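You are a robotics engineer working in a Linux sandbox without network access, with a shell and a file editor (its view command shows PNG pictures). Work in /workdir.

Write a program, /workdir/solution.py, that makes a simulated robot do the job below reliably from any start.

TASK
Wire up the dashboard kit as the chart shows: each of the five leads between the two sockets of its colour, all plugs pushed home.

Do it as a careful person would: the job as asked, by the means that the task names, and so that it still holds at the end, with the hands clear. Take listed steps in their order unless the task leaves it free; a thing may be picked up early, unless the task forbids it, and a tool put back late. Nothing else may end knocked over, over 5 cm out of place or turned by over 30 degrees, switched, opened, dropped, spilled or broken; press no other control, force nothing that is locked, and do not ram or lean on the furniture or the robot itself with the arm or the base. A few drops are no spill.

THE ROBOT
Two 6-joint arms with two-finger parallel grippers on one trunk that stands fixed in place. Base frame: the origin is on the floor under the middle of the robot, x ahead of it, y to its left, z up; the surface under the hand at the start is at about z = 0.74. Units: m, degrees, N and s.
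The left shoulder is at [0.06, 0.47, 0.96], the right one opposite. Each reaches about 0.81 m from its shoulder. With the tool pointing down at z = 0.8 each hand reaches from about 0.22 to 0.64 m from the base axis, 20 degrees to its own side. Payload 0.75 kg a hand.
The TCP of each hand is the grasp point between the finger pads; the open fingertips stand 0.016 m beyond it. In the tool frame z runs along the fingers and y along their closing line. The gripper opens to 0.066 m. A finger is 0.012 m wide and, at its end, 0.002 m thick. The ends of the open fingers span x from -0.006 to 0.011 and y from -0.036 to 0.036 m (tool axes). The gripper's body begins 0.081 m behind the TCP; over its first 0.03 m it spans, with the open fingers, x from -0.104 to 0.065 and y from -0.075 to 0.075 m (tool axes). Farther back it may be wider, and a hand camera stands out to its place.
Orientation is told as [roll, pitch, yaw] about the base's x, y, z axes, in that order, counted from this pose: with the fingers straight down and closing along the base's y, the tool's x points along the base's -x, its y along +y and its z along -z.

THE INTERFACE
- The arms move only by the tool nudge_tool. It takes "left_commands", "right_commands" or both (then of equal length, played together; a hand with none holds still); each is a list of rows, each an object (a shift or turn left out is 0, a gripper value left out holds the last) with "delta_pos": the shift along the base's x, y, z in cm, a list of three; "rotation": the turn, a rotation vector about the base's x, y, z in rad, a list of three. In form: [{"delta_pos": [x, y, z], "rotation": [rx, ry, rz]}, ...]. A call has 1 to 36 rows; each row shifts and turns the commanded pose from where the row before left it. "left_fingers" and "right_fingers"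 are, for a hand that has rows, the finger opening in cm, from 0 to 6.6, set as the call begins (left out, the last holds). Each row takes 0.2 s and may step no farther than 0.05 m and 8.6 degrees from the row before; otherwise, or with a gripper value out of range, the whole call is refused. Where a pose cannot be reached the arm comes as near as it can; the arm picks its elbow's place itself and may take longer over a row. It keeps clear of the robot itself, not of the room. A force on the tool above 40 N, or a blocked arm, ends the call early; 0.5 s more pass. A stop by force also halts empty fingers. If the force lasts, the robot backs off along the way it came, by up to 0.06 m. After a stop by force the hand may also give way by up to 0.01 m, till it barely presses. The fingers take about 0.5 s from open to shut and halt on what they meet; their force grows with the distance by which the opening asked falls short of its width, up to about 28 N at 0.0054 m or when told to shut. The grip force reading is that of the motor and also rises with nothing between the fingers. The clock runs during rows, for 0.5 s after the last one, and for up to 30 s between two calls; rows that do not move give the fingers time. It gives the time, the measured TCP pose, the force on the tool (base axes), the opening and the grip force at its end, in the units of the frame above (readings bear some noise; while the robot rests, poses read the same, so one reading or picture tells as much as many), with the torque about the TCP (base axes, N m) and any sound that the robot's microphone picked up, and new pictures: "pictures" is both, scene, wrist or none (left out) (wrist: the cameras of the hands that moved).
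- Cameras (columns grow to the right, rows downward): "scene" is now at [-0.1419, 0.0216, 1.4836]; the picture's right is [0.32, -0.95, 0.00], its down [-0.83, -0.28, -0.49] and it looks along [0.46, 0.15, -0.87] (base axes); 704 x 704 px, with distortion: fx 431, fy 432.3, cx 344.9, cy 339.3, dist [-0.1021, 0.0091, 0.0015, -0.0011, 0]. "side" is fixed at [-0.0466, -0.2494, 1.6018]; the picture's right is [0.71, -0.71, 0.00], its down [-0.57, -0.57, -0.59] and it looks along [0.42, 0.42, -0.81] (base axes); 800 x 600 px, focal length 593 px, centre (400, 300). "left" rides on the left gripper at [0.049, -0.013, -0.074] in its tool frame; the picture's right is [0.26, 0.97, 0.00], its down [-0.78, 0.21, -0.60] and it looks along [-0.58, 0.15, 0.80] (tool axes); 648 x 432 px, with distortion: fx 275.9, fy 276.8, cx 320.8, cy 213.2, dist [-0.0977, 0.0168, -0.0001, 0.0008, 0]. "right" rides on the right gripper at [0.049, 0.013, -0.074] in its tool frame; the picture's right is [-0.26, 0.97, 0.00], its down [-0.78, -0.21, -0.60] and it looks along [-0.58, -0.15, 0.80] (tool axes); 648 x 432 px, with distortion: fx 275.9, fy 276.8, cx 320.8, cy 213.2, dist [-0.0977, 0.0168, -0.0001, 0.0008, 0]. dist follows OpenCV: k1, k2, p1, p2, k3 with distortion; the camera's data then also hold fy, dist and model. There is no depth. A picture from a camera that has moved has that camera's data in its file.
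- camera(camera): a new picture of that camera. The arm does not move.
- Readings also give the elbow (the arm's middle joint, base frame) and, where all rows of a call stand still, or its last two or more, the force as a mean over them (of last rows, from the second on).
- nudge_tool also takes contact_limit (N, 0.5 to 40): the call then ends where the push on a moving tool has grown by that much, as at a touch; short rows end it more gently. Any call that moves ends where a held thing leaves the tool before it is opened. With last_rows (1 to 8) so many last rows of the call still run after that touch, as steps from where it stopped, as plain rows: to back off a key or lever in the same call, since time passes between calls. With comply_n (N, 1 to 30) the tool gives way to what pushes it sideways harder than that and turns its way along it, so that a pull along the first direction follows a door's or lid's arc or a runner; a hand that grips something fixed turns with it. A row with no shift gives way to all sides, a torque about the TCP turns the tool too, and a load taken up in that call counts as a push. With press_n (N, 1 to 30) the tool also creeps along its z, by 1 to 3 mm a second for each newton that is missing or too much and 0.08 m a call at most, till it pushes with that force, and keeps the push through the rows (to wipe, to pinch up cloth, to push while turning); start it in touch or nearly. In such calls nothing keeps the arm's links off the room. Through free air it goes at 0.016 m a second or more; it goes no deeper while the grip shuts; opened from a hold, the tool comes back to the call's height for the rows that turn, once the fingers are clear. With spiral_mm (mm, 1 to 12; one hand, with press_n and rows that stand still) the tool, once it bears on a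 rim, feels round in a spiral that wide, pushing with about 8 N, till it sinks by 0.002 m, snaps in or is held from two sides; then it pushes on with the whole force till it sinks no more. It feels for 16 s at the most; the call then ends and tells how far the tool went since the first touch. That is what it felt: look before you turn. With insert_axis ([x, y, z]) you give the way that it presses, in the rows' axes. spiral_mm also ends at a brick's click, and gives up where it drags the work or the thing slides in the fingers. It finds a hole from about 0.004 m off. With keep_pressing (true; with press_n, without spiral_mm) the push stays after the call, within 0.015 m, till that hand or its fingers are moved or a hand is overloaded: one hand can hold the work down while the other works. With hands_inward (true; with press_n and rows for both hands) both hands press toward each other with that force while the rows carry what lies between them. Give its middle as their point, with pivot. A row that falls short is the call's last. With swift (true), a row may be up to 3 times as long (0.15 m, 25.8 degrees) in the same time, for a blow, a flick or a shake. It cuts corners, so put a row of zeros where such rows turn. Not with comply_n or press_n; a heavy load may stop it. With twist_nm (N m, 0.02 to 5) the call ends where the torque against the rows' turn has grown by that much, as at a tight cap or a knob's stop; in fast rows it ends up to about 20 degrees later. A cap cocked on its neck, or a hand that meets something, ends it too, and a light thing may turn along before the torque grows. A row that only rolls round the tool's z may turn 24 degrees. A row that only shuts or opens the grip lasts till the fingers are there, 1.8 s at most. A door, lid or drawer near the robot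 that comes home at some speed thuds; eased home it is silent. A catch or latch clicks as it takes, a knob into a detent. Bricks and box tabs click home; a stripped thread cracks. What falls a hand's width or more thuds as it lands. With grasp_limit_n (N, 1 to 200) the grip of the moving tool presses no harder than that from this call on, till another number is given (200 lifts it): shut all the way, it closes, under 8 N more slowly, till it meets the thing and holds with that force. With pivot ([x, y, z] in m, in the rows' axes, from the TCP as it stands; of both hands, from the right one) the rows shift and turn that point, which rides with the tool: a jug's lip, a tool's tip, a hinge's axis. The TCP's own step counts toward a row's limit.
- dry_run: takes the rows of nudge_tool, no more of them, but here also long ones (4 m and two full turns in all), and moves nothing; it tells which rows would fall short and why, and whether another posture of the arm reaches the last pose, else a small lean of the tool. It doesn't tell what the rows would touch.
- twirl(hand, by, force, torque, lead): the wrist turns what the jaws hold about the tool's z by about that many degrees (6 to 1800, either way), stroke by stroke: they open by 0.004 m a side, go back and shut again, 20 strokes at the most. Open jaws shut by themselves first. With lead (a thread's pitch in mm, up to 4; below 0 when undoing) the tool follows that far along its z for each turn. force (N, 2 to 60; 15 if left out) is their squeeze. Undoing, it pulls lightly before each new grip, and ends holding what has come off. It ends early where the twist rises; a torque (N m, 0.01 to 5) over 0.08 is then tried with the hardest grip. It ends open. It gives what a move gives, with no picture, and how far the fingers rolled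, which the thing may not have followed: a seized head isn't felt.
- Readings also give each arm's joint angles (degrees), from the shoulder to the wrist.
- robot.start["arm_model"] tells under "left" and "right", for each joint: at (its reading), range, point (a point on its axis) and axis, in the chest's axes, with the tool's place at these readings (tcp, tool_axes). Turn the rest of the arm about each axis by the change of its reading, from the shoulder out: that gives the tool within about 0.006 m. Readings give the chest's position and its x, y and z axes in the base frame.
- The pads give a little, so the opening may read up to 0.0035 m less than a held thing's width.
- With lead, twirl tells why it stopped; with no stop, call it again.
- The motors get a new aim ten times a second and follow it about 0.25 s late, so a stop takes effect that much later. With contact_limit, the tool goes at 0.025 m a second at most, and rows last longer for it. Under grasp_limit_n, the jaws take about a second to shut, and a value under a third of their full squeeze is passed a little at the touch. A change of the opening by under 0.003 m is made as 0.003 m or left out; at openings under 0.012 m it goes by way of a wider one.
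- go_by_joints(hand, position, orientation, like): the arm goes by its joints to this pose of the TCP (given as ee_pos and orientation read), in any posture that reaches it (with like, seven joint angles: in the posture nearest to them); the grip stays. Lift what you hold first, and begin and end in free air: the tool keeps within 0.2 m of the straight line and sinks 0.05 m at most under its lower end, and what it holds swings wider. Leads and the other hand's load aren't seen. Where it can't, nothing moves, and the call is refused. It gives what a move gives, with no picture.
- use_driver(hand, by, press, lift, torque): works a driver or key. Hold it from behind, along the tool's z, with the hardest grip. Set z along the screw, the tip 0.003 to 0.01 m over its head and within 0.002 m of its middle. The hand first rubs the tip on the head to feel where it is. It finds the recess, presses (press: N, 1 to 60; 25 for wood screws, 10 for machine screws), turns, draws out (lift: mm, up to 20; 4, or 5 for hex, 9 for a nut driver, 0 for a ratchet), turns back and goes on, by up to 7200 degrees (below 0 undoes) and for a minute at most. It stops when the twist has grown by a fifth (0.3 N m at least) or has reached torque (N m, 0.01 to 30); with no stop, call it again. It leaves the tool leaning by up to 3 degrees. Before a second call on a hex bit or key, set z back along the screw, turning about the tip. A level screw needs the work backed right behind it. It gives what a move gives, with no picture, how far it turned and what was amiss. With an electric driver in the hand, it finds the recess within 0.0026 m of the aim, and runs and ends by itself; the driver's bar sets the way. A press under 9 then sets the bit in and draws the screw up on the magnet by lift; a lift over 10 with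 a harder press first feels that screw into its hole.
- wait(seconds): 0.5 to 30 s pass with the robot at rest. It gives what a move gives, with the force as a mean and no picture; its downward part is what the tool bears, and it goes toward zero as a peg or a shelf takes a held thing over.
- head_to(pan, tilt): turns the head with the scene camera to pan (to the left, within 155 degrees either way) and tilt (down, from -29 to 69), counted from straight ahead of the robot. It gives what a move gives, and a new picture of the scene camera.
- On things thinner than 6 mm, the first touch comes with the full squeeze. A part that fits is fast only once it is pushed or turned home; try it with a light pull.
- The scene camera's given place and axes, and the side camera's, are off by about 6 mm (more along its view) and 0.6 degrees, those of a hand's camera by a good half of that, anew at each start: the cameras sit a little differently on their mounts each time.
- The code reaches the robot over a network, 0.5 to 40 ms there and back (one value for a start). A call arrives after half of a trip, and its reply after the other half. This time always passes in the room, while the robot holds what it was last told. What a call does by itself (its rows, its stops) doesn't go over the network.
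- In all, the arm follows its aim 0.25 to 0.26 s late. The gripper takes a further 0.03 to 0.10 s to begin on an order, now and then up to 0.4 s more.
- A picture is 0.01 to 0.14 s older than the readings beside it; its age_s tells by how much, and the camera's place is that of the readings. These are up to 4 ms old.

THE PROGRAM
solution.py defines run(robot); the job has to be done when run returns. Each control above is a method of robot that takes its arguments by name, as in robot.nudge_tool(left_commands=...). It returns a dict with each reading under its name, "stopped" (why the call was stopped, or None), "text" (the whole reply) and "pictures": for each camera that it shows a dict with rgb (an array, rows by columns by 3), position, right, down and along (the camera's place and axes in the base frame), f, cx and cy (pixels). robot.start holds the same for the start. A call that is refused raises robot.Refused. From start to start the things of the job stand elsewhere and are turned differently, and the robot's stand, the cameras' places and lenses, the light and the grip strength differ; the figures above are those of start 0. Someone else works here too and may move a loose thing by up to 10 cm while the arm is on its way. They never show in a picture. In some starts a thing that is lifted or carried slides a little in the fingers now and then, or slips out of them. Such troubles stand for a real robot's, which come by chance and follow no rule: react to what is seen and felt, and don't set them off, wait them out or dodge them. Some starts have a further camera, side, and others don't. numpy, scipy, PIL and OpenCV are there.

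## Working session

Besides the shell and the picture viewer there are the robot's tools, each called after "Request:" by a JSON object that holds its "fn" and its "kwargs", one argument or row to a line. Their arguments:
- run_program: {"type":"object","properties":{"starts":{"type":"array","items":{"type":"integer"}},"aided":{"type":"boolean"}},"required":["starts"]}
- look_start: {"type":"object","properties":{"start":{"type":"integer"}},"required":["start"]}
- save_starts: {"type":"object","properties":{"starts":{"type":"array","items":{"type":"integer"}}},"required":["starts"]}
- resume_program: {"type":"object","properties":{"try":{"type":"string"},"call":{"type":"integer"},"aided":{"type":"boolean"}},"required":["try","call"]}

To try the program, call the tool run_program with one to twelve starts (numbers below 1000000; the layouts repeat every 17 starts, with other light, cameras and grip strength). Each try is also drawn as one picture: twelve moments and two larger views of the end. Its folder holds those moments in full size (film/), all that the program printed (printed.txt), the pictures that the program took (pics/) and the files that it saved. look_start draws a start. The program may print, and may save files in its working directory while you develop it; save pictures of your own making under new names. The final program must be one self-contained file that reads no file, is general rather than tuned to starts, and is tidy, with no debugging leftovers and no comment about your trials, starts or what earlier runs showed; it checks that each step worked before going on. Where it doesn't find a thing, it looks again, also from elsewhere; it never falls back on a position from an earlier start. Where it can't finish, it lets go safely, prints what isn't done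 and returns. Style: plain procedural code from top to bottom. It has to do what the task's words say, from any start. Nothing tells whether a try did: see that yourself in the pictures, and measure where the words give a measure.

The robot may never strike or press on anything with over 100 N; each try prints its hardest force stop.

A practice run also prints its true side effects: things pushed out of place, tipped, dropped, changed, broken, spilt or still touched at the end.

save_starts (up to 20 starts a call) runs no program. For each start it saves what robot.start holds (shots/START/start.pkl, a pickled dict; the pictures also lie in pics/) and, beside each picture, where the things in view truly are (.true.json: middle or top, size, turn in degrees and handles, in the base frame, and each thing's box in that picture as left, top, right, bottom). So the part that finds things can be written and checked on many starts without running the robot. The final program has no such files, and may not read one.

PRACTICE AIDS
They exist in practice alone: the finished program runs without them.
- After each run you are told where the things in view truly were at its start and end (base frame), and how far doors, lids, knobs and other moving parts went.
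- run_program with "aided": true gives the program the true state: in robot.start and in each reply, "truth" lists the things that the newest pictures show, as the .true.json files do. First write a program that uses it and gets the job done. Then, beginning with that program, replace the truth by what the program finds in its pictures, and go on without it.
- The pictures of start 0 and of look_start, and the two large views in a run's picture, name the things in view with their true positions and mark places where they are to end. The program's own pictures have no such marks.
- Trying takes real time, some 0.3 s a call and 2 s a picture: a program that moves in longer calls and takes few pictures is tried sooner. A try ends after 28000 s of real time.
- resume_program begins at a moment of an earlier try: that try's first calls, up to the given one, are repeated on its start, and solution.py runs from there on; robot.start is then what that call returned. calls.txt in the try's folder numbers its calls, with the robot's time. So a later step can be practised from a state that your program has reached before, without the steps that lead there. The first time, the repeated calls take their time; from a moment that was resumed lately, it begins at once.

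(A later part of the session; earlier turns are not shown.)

Request:
{"fn": "run_program", "kwargs": {
  "starts": [512,513,514,515,516]
}}

```text
start 512: the program ran to its end; ended at 738 s after 485 calls; force stops 0; side effects: none; picture: runs/028_start512/film.png
truly, at the start (base frame, m): yellow patch lead middle [0.255, 0.3, 0.744]; yellow lead plug middle [0.373, 0.35, 0.746], turned -90.0 degrees; yellow lead plug middle [0.373, 0.25, 0.746], turned -91.0 degrees; blue patch lead middle [0.329, 0.507, 0.743]; blue lead plug middle [0.452, 0.537, 0.746], turned -99.0 degrees; blue lead plug middle [0.436, 0.438, 0.746], turned -99.0 degrees; green patch lead middle [0.311, 0.265, 0.743]; green lead plug middle [0.43, 0.314, 0.746], turned -91.0 degrees; green lead plug middle [0.429, 0.214, 0.746], turned -91.0 degrees; red patch lead middle [0.296, -0.238, 0.743]; red lead plug middle [0.365, -0.132, 0.746], turned -56.0 degrees; red lead plug middle [0.42, -0.216, 0.746], turned -56.0 degrees; white patch lead middle [0.315, 0.08, 0.743]; white lead plug middle [0.44, 0.102, 0.747], turned -103.0 degrees; white lead plug middle [0.417, 0.005, 0.747], turned -103.0 degrees
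truly, at the end (base frame, m): yellow patch lead middle [0.369, 0.508, 0.754]; yellow lead plug middle [0.486, 0.553, 0.772], turned -90.0 degrees; yellow lead plug middle [0.486, 0.453, 0.772], turned -90.0 degrees; blue patch lead middle [0.368, 0.342, 0.755]; blue lead plug middle [0.483, 0.393, 0.772], turned -90.0 degrees; blue lead plug middle [0.483, 0.293, 0.771], turned -90.0 degrees; green patch lead middle [0.374, 0.062, 0.756]; green lead plug middle [0.486, 0.153, 0.772], turned -90.0 degrees; green lead plug middle [0.486, -0.032, 0.772], turned -90.0 degrees; red patch lead middle [0.37, 0.134, 0.753]; red lead plug middle [0.484, 0.2, 0.772], turned -90.0 degrees; red lead plug middle [0.483, 0.063, 0.771], turned -90.0 degrees; white patch lead middle [0.383, -0.151, 0.771]; white lead plug middle [0.494, -0.197, 0.772], turned 90.0 degrees; white lead plug middle [0.494, -0.092, 0.772], turned -90.0 degrees
All five leads are plugged in.

start 513: the program ran to its end; ended at 812 s after 537 calls; force stops 0; side effects: none; picture: runs/028_start513/film.png
truly, at the start (base frame, m): yellow patch lead middle [0.258, 0.223, 0.744]; yellow lead plug middle [0.368, 0.291, 0.746], turned -81.0 degrees; yellow lead plug middle [0.382, 0.192, 0.746], turned -82.0 degrees; blue patch lead middle [0.273, 0.436, 0.743]; blue lead plug middle [0.357, 0.53, 0.746], turned -65.0 degrees; blue lead plug middle [0.399, 0.44, 0.746], turned -65.0 degrees; green patch lead middle [0.328, 0.18, 0.743]; green lead plug middle [0.451, 0.218, 0.746], turned -96.0 degrees; green lead plug middle [0.441, 0.118, 0.746], turned -96.0 degrees; red patch lead middle [0.294, -0.16, 0.743]; red lead plug middle [0.39, -0.077, 0.746], turned -73.0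 degrees; red lead plug middle [0.42, -0.173, 0.746], turned -73.0 degrees; white patch lead middle [0.326, 0.014, 0.743]; white lead plug middle [0.445, 0.059, 0.747], turned -92.0 degrees; white lead plug middle [0.441, -0.041, 0.747], turned -92.0 degrees
truly, at the end (base frame, m): yellow patch lead middle [0.383, 0.503, 0.756]; yellow lead plug middle [0.486, 0.453, 0.772], turned -90.0 degrees; yellow lead plug middle [0.486, 0.553, 0.772], turned -90.0 degrees; blue patch lead middle [0.369, 0.342, 0.756]; blue lead plug middle [0.483, 0.393, 0.772], turned -90.0 degrees; blue lead plug middle [0.483, 0.293, 0.772], turned -90.0 degrees; green patch lead middle [0.376, 0.054, 0.764]; green lead plug middle [0.486, -0.032, 0.772], turned 90.0 degrees; green lead plug middle [0.486, 0.153, 0.772], turned -90.0 degrees; red patch lead middle [0.37, 0.133, 0.754]; red lead plug middle [0.484, 0.2, 0.771], turned -90.0 degrees; red lead plug middle [0.483, 0.063, 0.772], turned -91.0 degrees; white patch lead middle [0.383, -0.15, 0.771]; white lead plug middle [0.494, -0.197, 0.772], turned 90.0 degrees; white lead plug middle [0.494, -0.092, 0.772], turned -90.0 degrees
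All five leads are plugged in.

start 514: the program ran to its end; ended at 792 s after 522 calls; force stops 0; side effects: none; picture: runs/028_start514/film.png
truly, at the start (base frame, m): yellow patch lead middle [0.269, 0.291, 0.744]; yellow lead plug middle [0.398, 0.295, 0.746], turned -111.0 degrees; yellow lead plug middle [0.361, 0.202, 0.746], turned -110.0 degrees; blue patch lead middle [0.296, 0.53, 0.743]; blue lead plug middle [0.417, 0.567, 0.746], turned -96.0 degrees; blue lead plug middle [0.406, 0.468, 0.746], turned -96.0 degrees; green patch lead middle [0.303, 0.219, 0.743]; green lead plug middle [0.431, 0.211, 0.746], turned -117.0 degrees; green lead plug middle [0.386, 0.121, 0.746], turned -117.0 degrees; red patch lead middle [0.302, -0.221, 0.743]; red lead plug middle [0.376, -0.118, 0.746], turned -59.0 degrees; red lead plug middle [0.427, -0.204, 0.746], turned -59.0 degrees; white patch lead middle [0.316, 0.001, 0.743]; white lead plug middle [0.437, 0.038, 0.747], turned -96.0 degrees; white lead plug middle [0.426, -0.061, 0.747], turned -96.0 degrees
truly, at the end (base frame, m): yellow patch lead middle [0.384, 0.517, 0.754]; yellow lead plug middle [0.486, 0.453, 0.772], turned -90.0 degrees; yellow lead plug middle [0.486, 0.553, 0.772], turned -90.0 degrees; blue patch lead middle [0.368, 0.342, 0.756]; blue lead plug middle [0.483, 0.393, 0.772], turned -90.0 degrees; blue lead plug middle [0.483, 0.293, 0.772], turned -90.0 degrees; green patch lead middle [0.377, 0.052, 0.765]; green lead plug middle [0.486, -0.032, 0.772], turned 90.0 degrees; green lead plug middle [0.486, 0.153, 0.772], turned -90.0 degrees; red patch lead middle [0.37, 0.132, 0.756]; red lead plug middle [0.484, 0.2, 0.772], turned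 -90.0 degrees; red lead plug middle [0.484, 0.063, 0.772], turned -90.0 degrees; white patch lead middle [0.383, -0.15, 0.771]; white lead plug middle [0.494, -0.197, 0.772], turned 90.0 degrees; white lead plug middle [0.494, -0.092, 0.772], turned -90.0 degrees
All five leads are plugged in.

start 515: the program ran to its end; ended at 762 s after 495 calls; force stops 0; side effects: none; picture: runs/028_start515/film.png
truly, at the start (base frame, m): yellow patch lead middle [0.261, 0.366, 0.743]; yellow lead plug middle [0.388, 0.381, 0.746], turned -106.0 degrees; yellow lead plug middle [0.361, 0.285, 0.746], turned -106.0 degrees; blue patch lead middle [0.292, 0.547, 0.743]; blue lead plug middle [0.418, 0.556, 0.746], turned -109.0 degrees; blue lead plug middle [0.386, 0.462, 0.746], turned -109.0 degrees; green patch lead middle [0.324, 0.186, 0.743]; green lead plug middle [0.445, 0.23, 0.746], turned -93.0 degrees; green lead plug middle [0.441, 0.13, 0.746], turned -93.0 degrees; red patch lead middle [0.325, -0.228, 0.743]; red lead plug middle [0.407, -0.131, 0.746], turned -64.0 degrees; red lead plug middle [0.451, -0.221, 0.746], turned -64.0 degrees; white patch lead middle [0.272, -0.045, 0.743]; white lead plug middle [0.342, 0.06, 0.747], turned -57.0 degrees; white lead plug middle [0.396, -0.024, 0.747], turned -57.0 degrees
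truly, at the end (base frame, m): yellow patch lead middle [0.374, 0.5, 0.773]; yellow lead plug middle [0.486, 0.453, 0.772], turned 89.0 degrees; yellow lead plug middle [0.486, 0.553, 0.772], turned -90.0 degrees; blue patch lead middle [0.368, 0.342, 0.756]; blue lead plug middle [0.483, 0.393, 0.772], turned -90.0 degrees; blue lead plug middle [0.483, 0.293, 0.772], turned -89.0 degrees; green patch lead middle [0.375, 0.054, 0.763]; green lead plug middle [0.486, -0.032, 0.772], turned 89.0 degrees; green lead plug middle [0.486, 0.153, 0.772], turned -90.0 degrees; red patch lead middle [0.37, 0.13, 0.756]; red lead plug middle [0.484, 0.2, 0.772], turned -90.0 degrees; red lead plug middle [0.484, 0.063, 0.772], turned -91.0 degrees; white patch lead middle [0.394, -0.146, 0.756]; white lead plug middle [0.494, -0.197, 0.772], turned -90.0 degrees; white lead plug middle [0.494, -0.092, 0.772], turned -90.0 degrees
All five leads are plugged in.

start 516: the program ran to its end; ended at 741 s after 481 calls; force stops 0; side effects: none; picture: runs/028_start516/film.png
truly, at the start (base frame, m): yellow patch lead middle [0.266, 0.215, 0.744]; yellow lead plug middle [0.371, 0.288, 0.746], turned -78.0 degrees; yellow lead plug middle [0.392, 0.191, 0.746], turned -78.0 degrees; blue patch lead middle [0.265, 0.498, 0.743]; blue lead plug middle [0.379, 0.551, 0.746], turned -88.0 degrees; blue lead plug middle [0.383, 0.451, 0.746], turned -88.0 degrees; green patch lead middle [0.298, 0.285, 0.743]; green lead plug middle [0.417, 0.333, 0.746], turned -91.0 degrees; green lead plug middle [0.416, 0.233, 0.746], turned -91.0 degrees; red patch lead middle [0.323, -0.235, 0.743]; red lead plug middle [0.398, -0.133, 0.746], turned -60.0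 degrees; red lead plug middle [0.449, -0.22, 0.746], turned -60.0 degrees; white patch lead middle [0.295, 0.033, 0.743]; white lead plug middle [0.405, 0.095, 0.747], turned -84.0 degrees; white lead plug middle [0.416, -0.004, 0.747], turned -84.0 degrees
truly, at the end (base frame, m): yellow patch lead middle [0.369, 0.507, 0.755]; yellow lead plug middle [0.486, 0.553, 0.772], turned -90.0 degrees; yellow lead plug middle [0.486, 0.453, 0.772], turned -90.0 degrees; blue patch lead middle [0.369, 0.341, 0.756]; blue lead plug middle [0.483, 0.393, 0.772], turned -90.0 degrees; blue lead plug middle [0.483, 0.293, 0.772], turned -90.0 degrees; green patch lead middle [0.374, 0.061, 0.756]; green lead plug middle [0.486, 0.153, 0.772], turned -90.0 degrees; green lead plug middle [0.486, -0.032, 0.772], turned -90.0 degrees; red patch lead middle [0.37, 0.134, 0.754]; red lead plug middle [0.484, 0.2, 0.772], turned -90.0 degrees; red lead plug middle [0.484, 0.063, 0.772], turned -90.0 degrees; white patch lead middle [0.384, -0.151, 0.771]; white lead plug middle [0.494, -0.197, 0.772], turned 90.0 degrees; white lead plug middle [0.494, -0.092, 0.772], turned -90.0 degrees
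All five leads are plugged in.
```

```bash
cd /workdir && md5sum solution.py runs/027_start500/solution.py runs/028_start516/solution.py && python - <<'E'
import glob,cv2,numpy as np
ims=[]
for r in sorted(glob.glob('runs/027*')+glob.glob('runs/028*')):
    im=cv2.imread(sorted(glob.glob(r+'/film/*.png'))[-1]);h,w=im.shape[:2]
    c=cv2.resize(im[int(.26*h):int(.64*h),int(.18*w):int(.82*w)],(600,356),interpolation=cv2.INTER_CUBIC)
    cv2.putText(c,r[-3:],(6,22),0,.7,(0,255,255),2);ims.append(c)
ims.append(np.zeros_like(ims[0]))
for k in (0,1):
    cv2.imwrite(f'tmp/end{k}.png',np.concatenate([np.concatenate(ims[i:i+3],1) for i in range(9*k,9*k+9,3)]))
E
```

```text
25fd392f6d1df93ace88c2a780b55cf9  solution.py
25fd392f6d1df93ace88c2a780b55cf9  runs/027_start500/solution.py
25fd392f6d1df93ace88c2a780b55cf9  runs/028_start516/solution.py
```

View /workdir/tmp/end0.png

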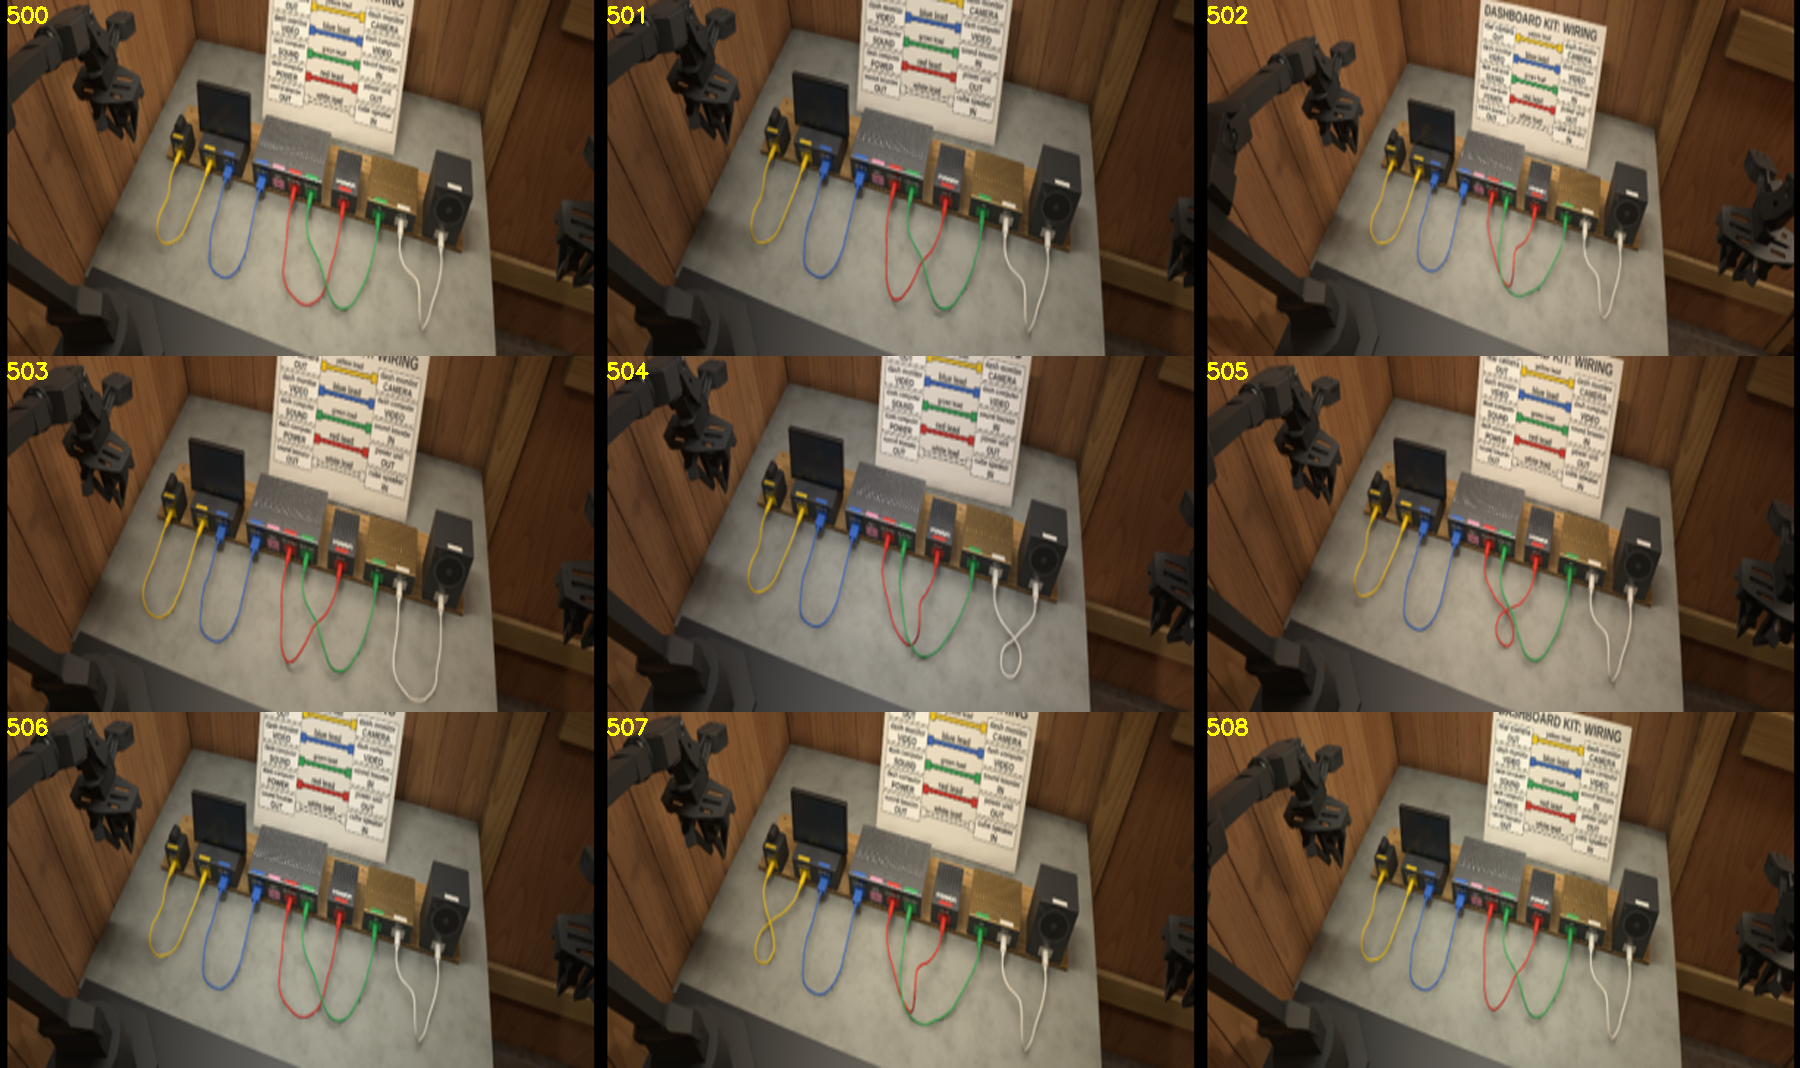

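View /workdir/tmp/end1.png

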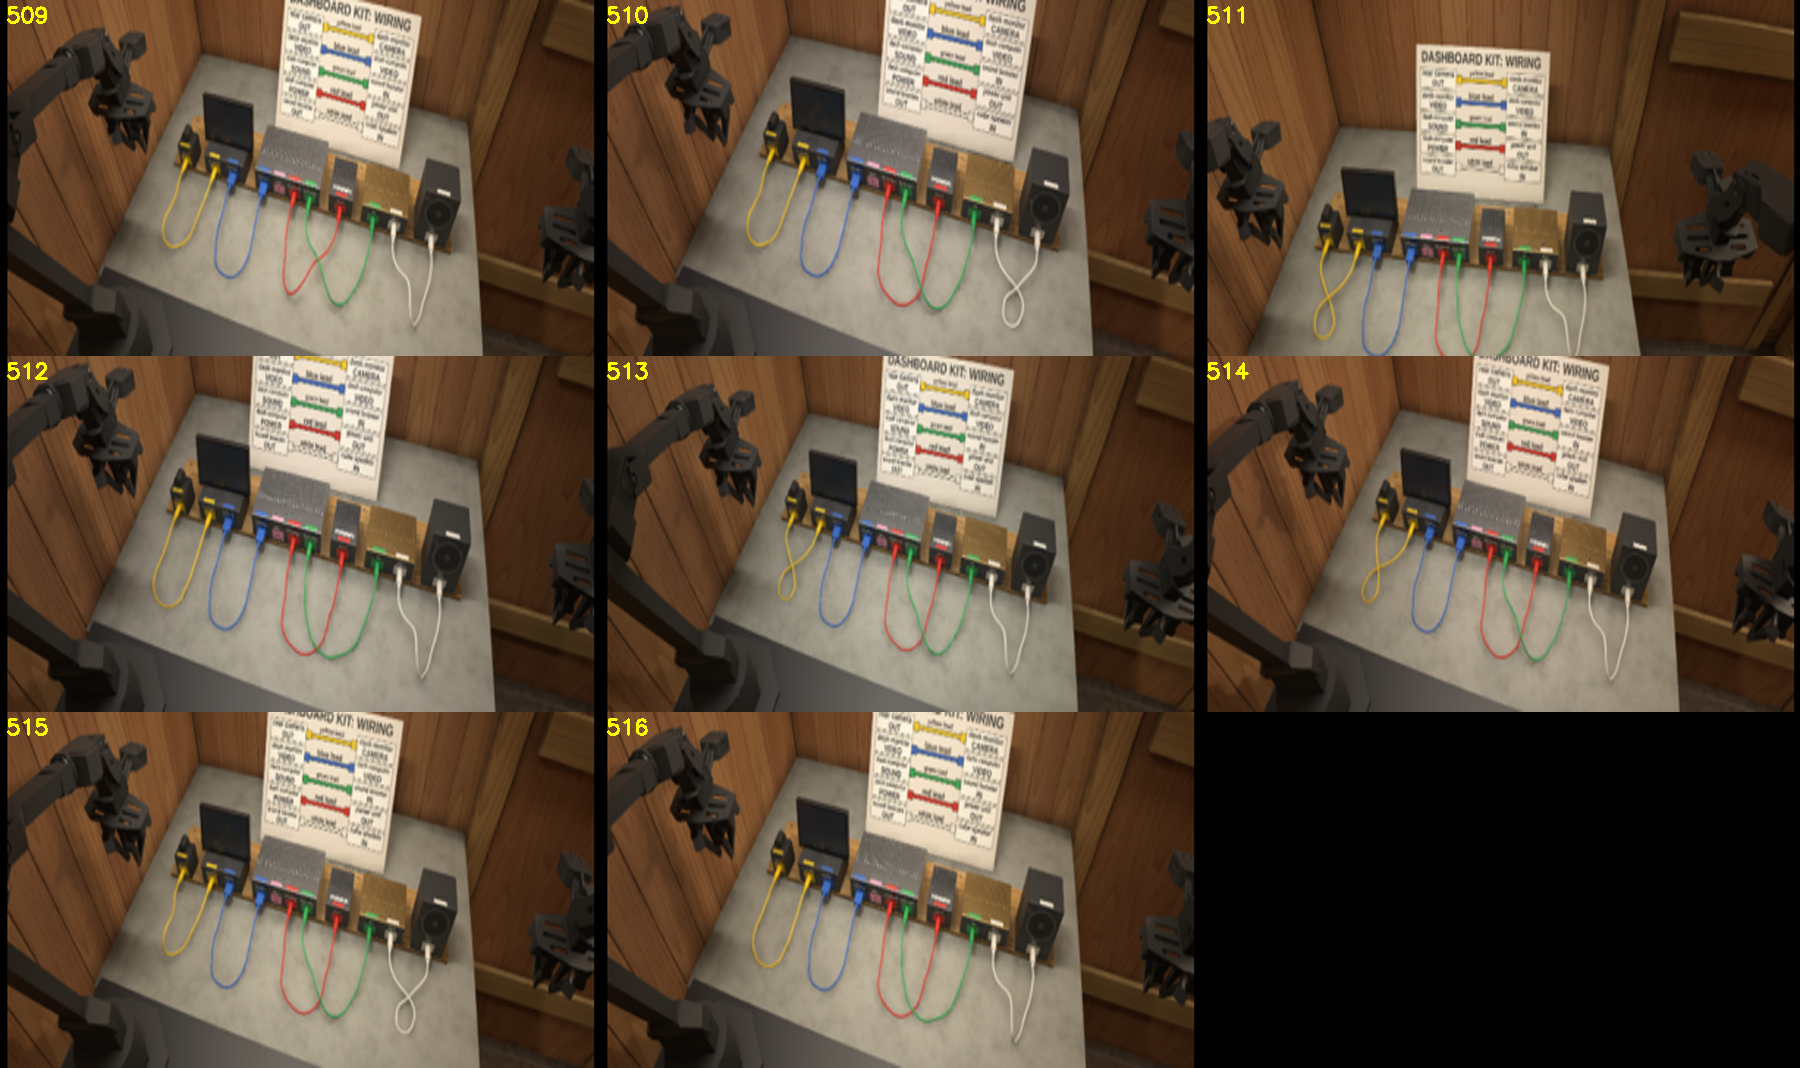

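```bash
cd /workdir && md5sum solution.py tmp/final_v27.py && wc -l solution.py && python3 -c "import ast;ast.parse(open('solution.py').read());print('parses')" && grep -nE "open\(|truth|pickle|imwrite|np\.load|np\.save" solution.py | head
```

```text
25fd392f6d1df93ace88c2a780b55cf9  solution.py
25fd392f6d1df93ace88c2a780b55cf9  tmp/final_v27.py
1422 solution.py
parses
```

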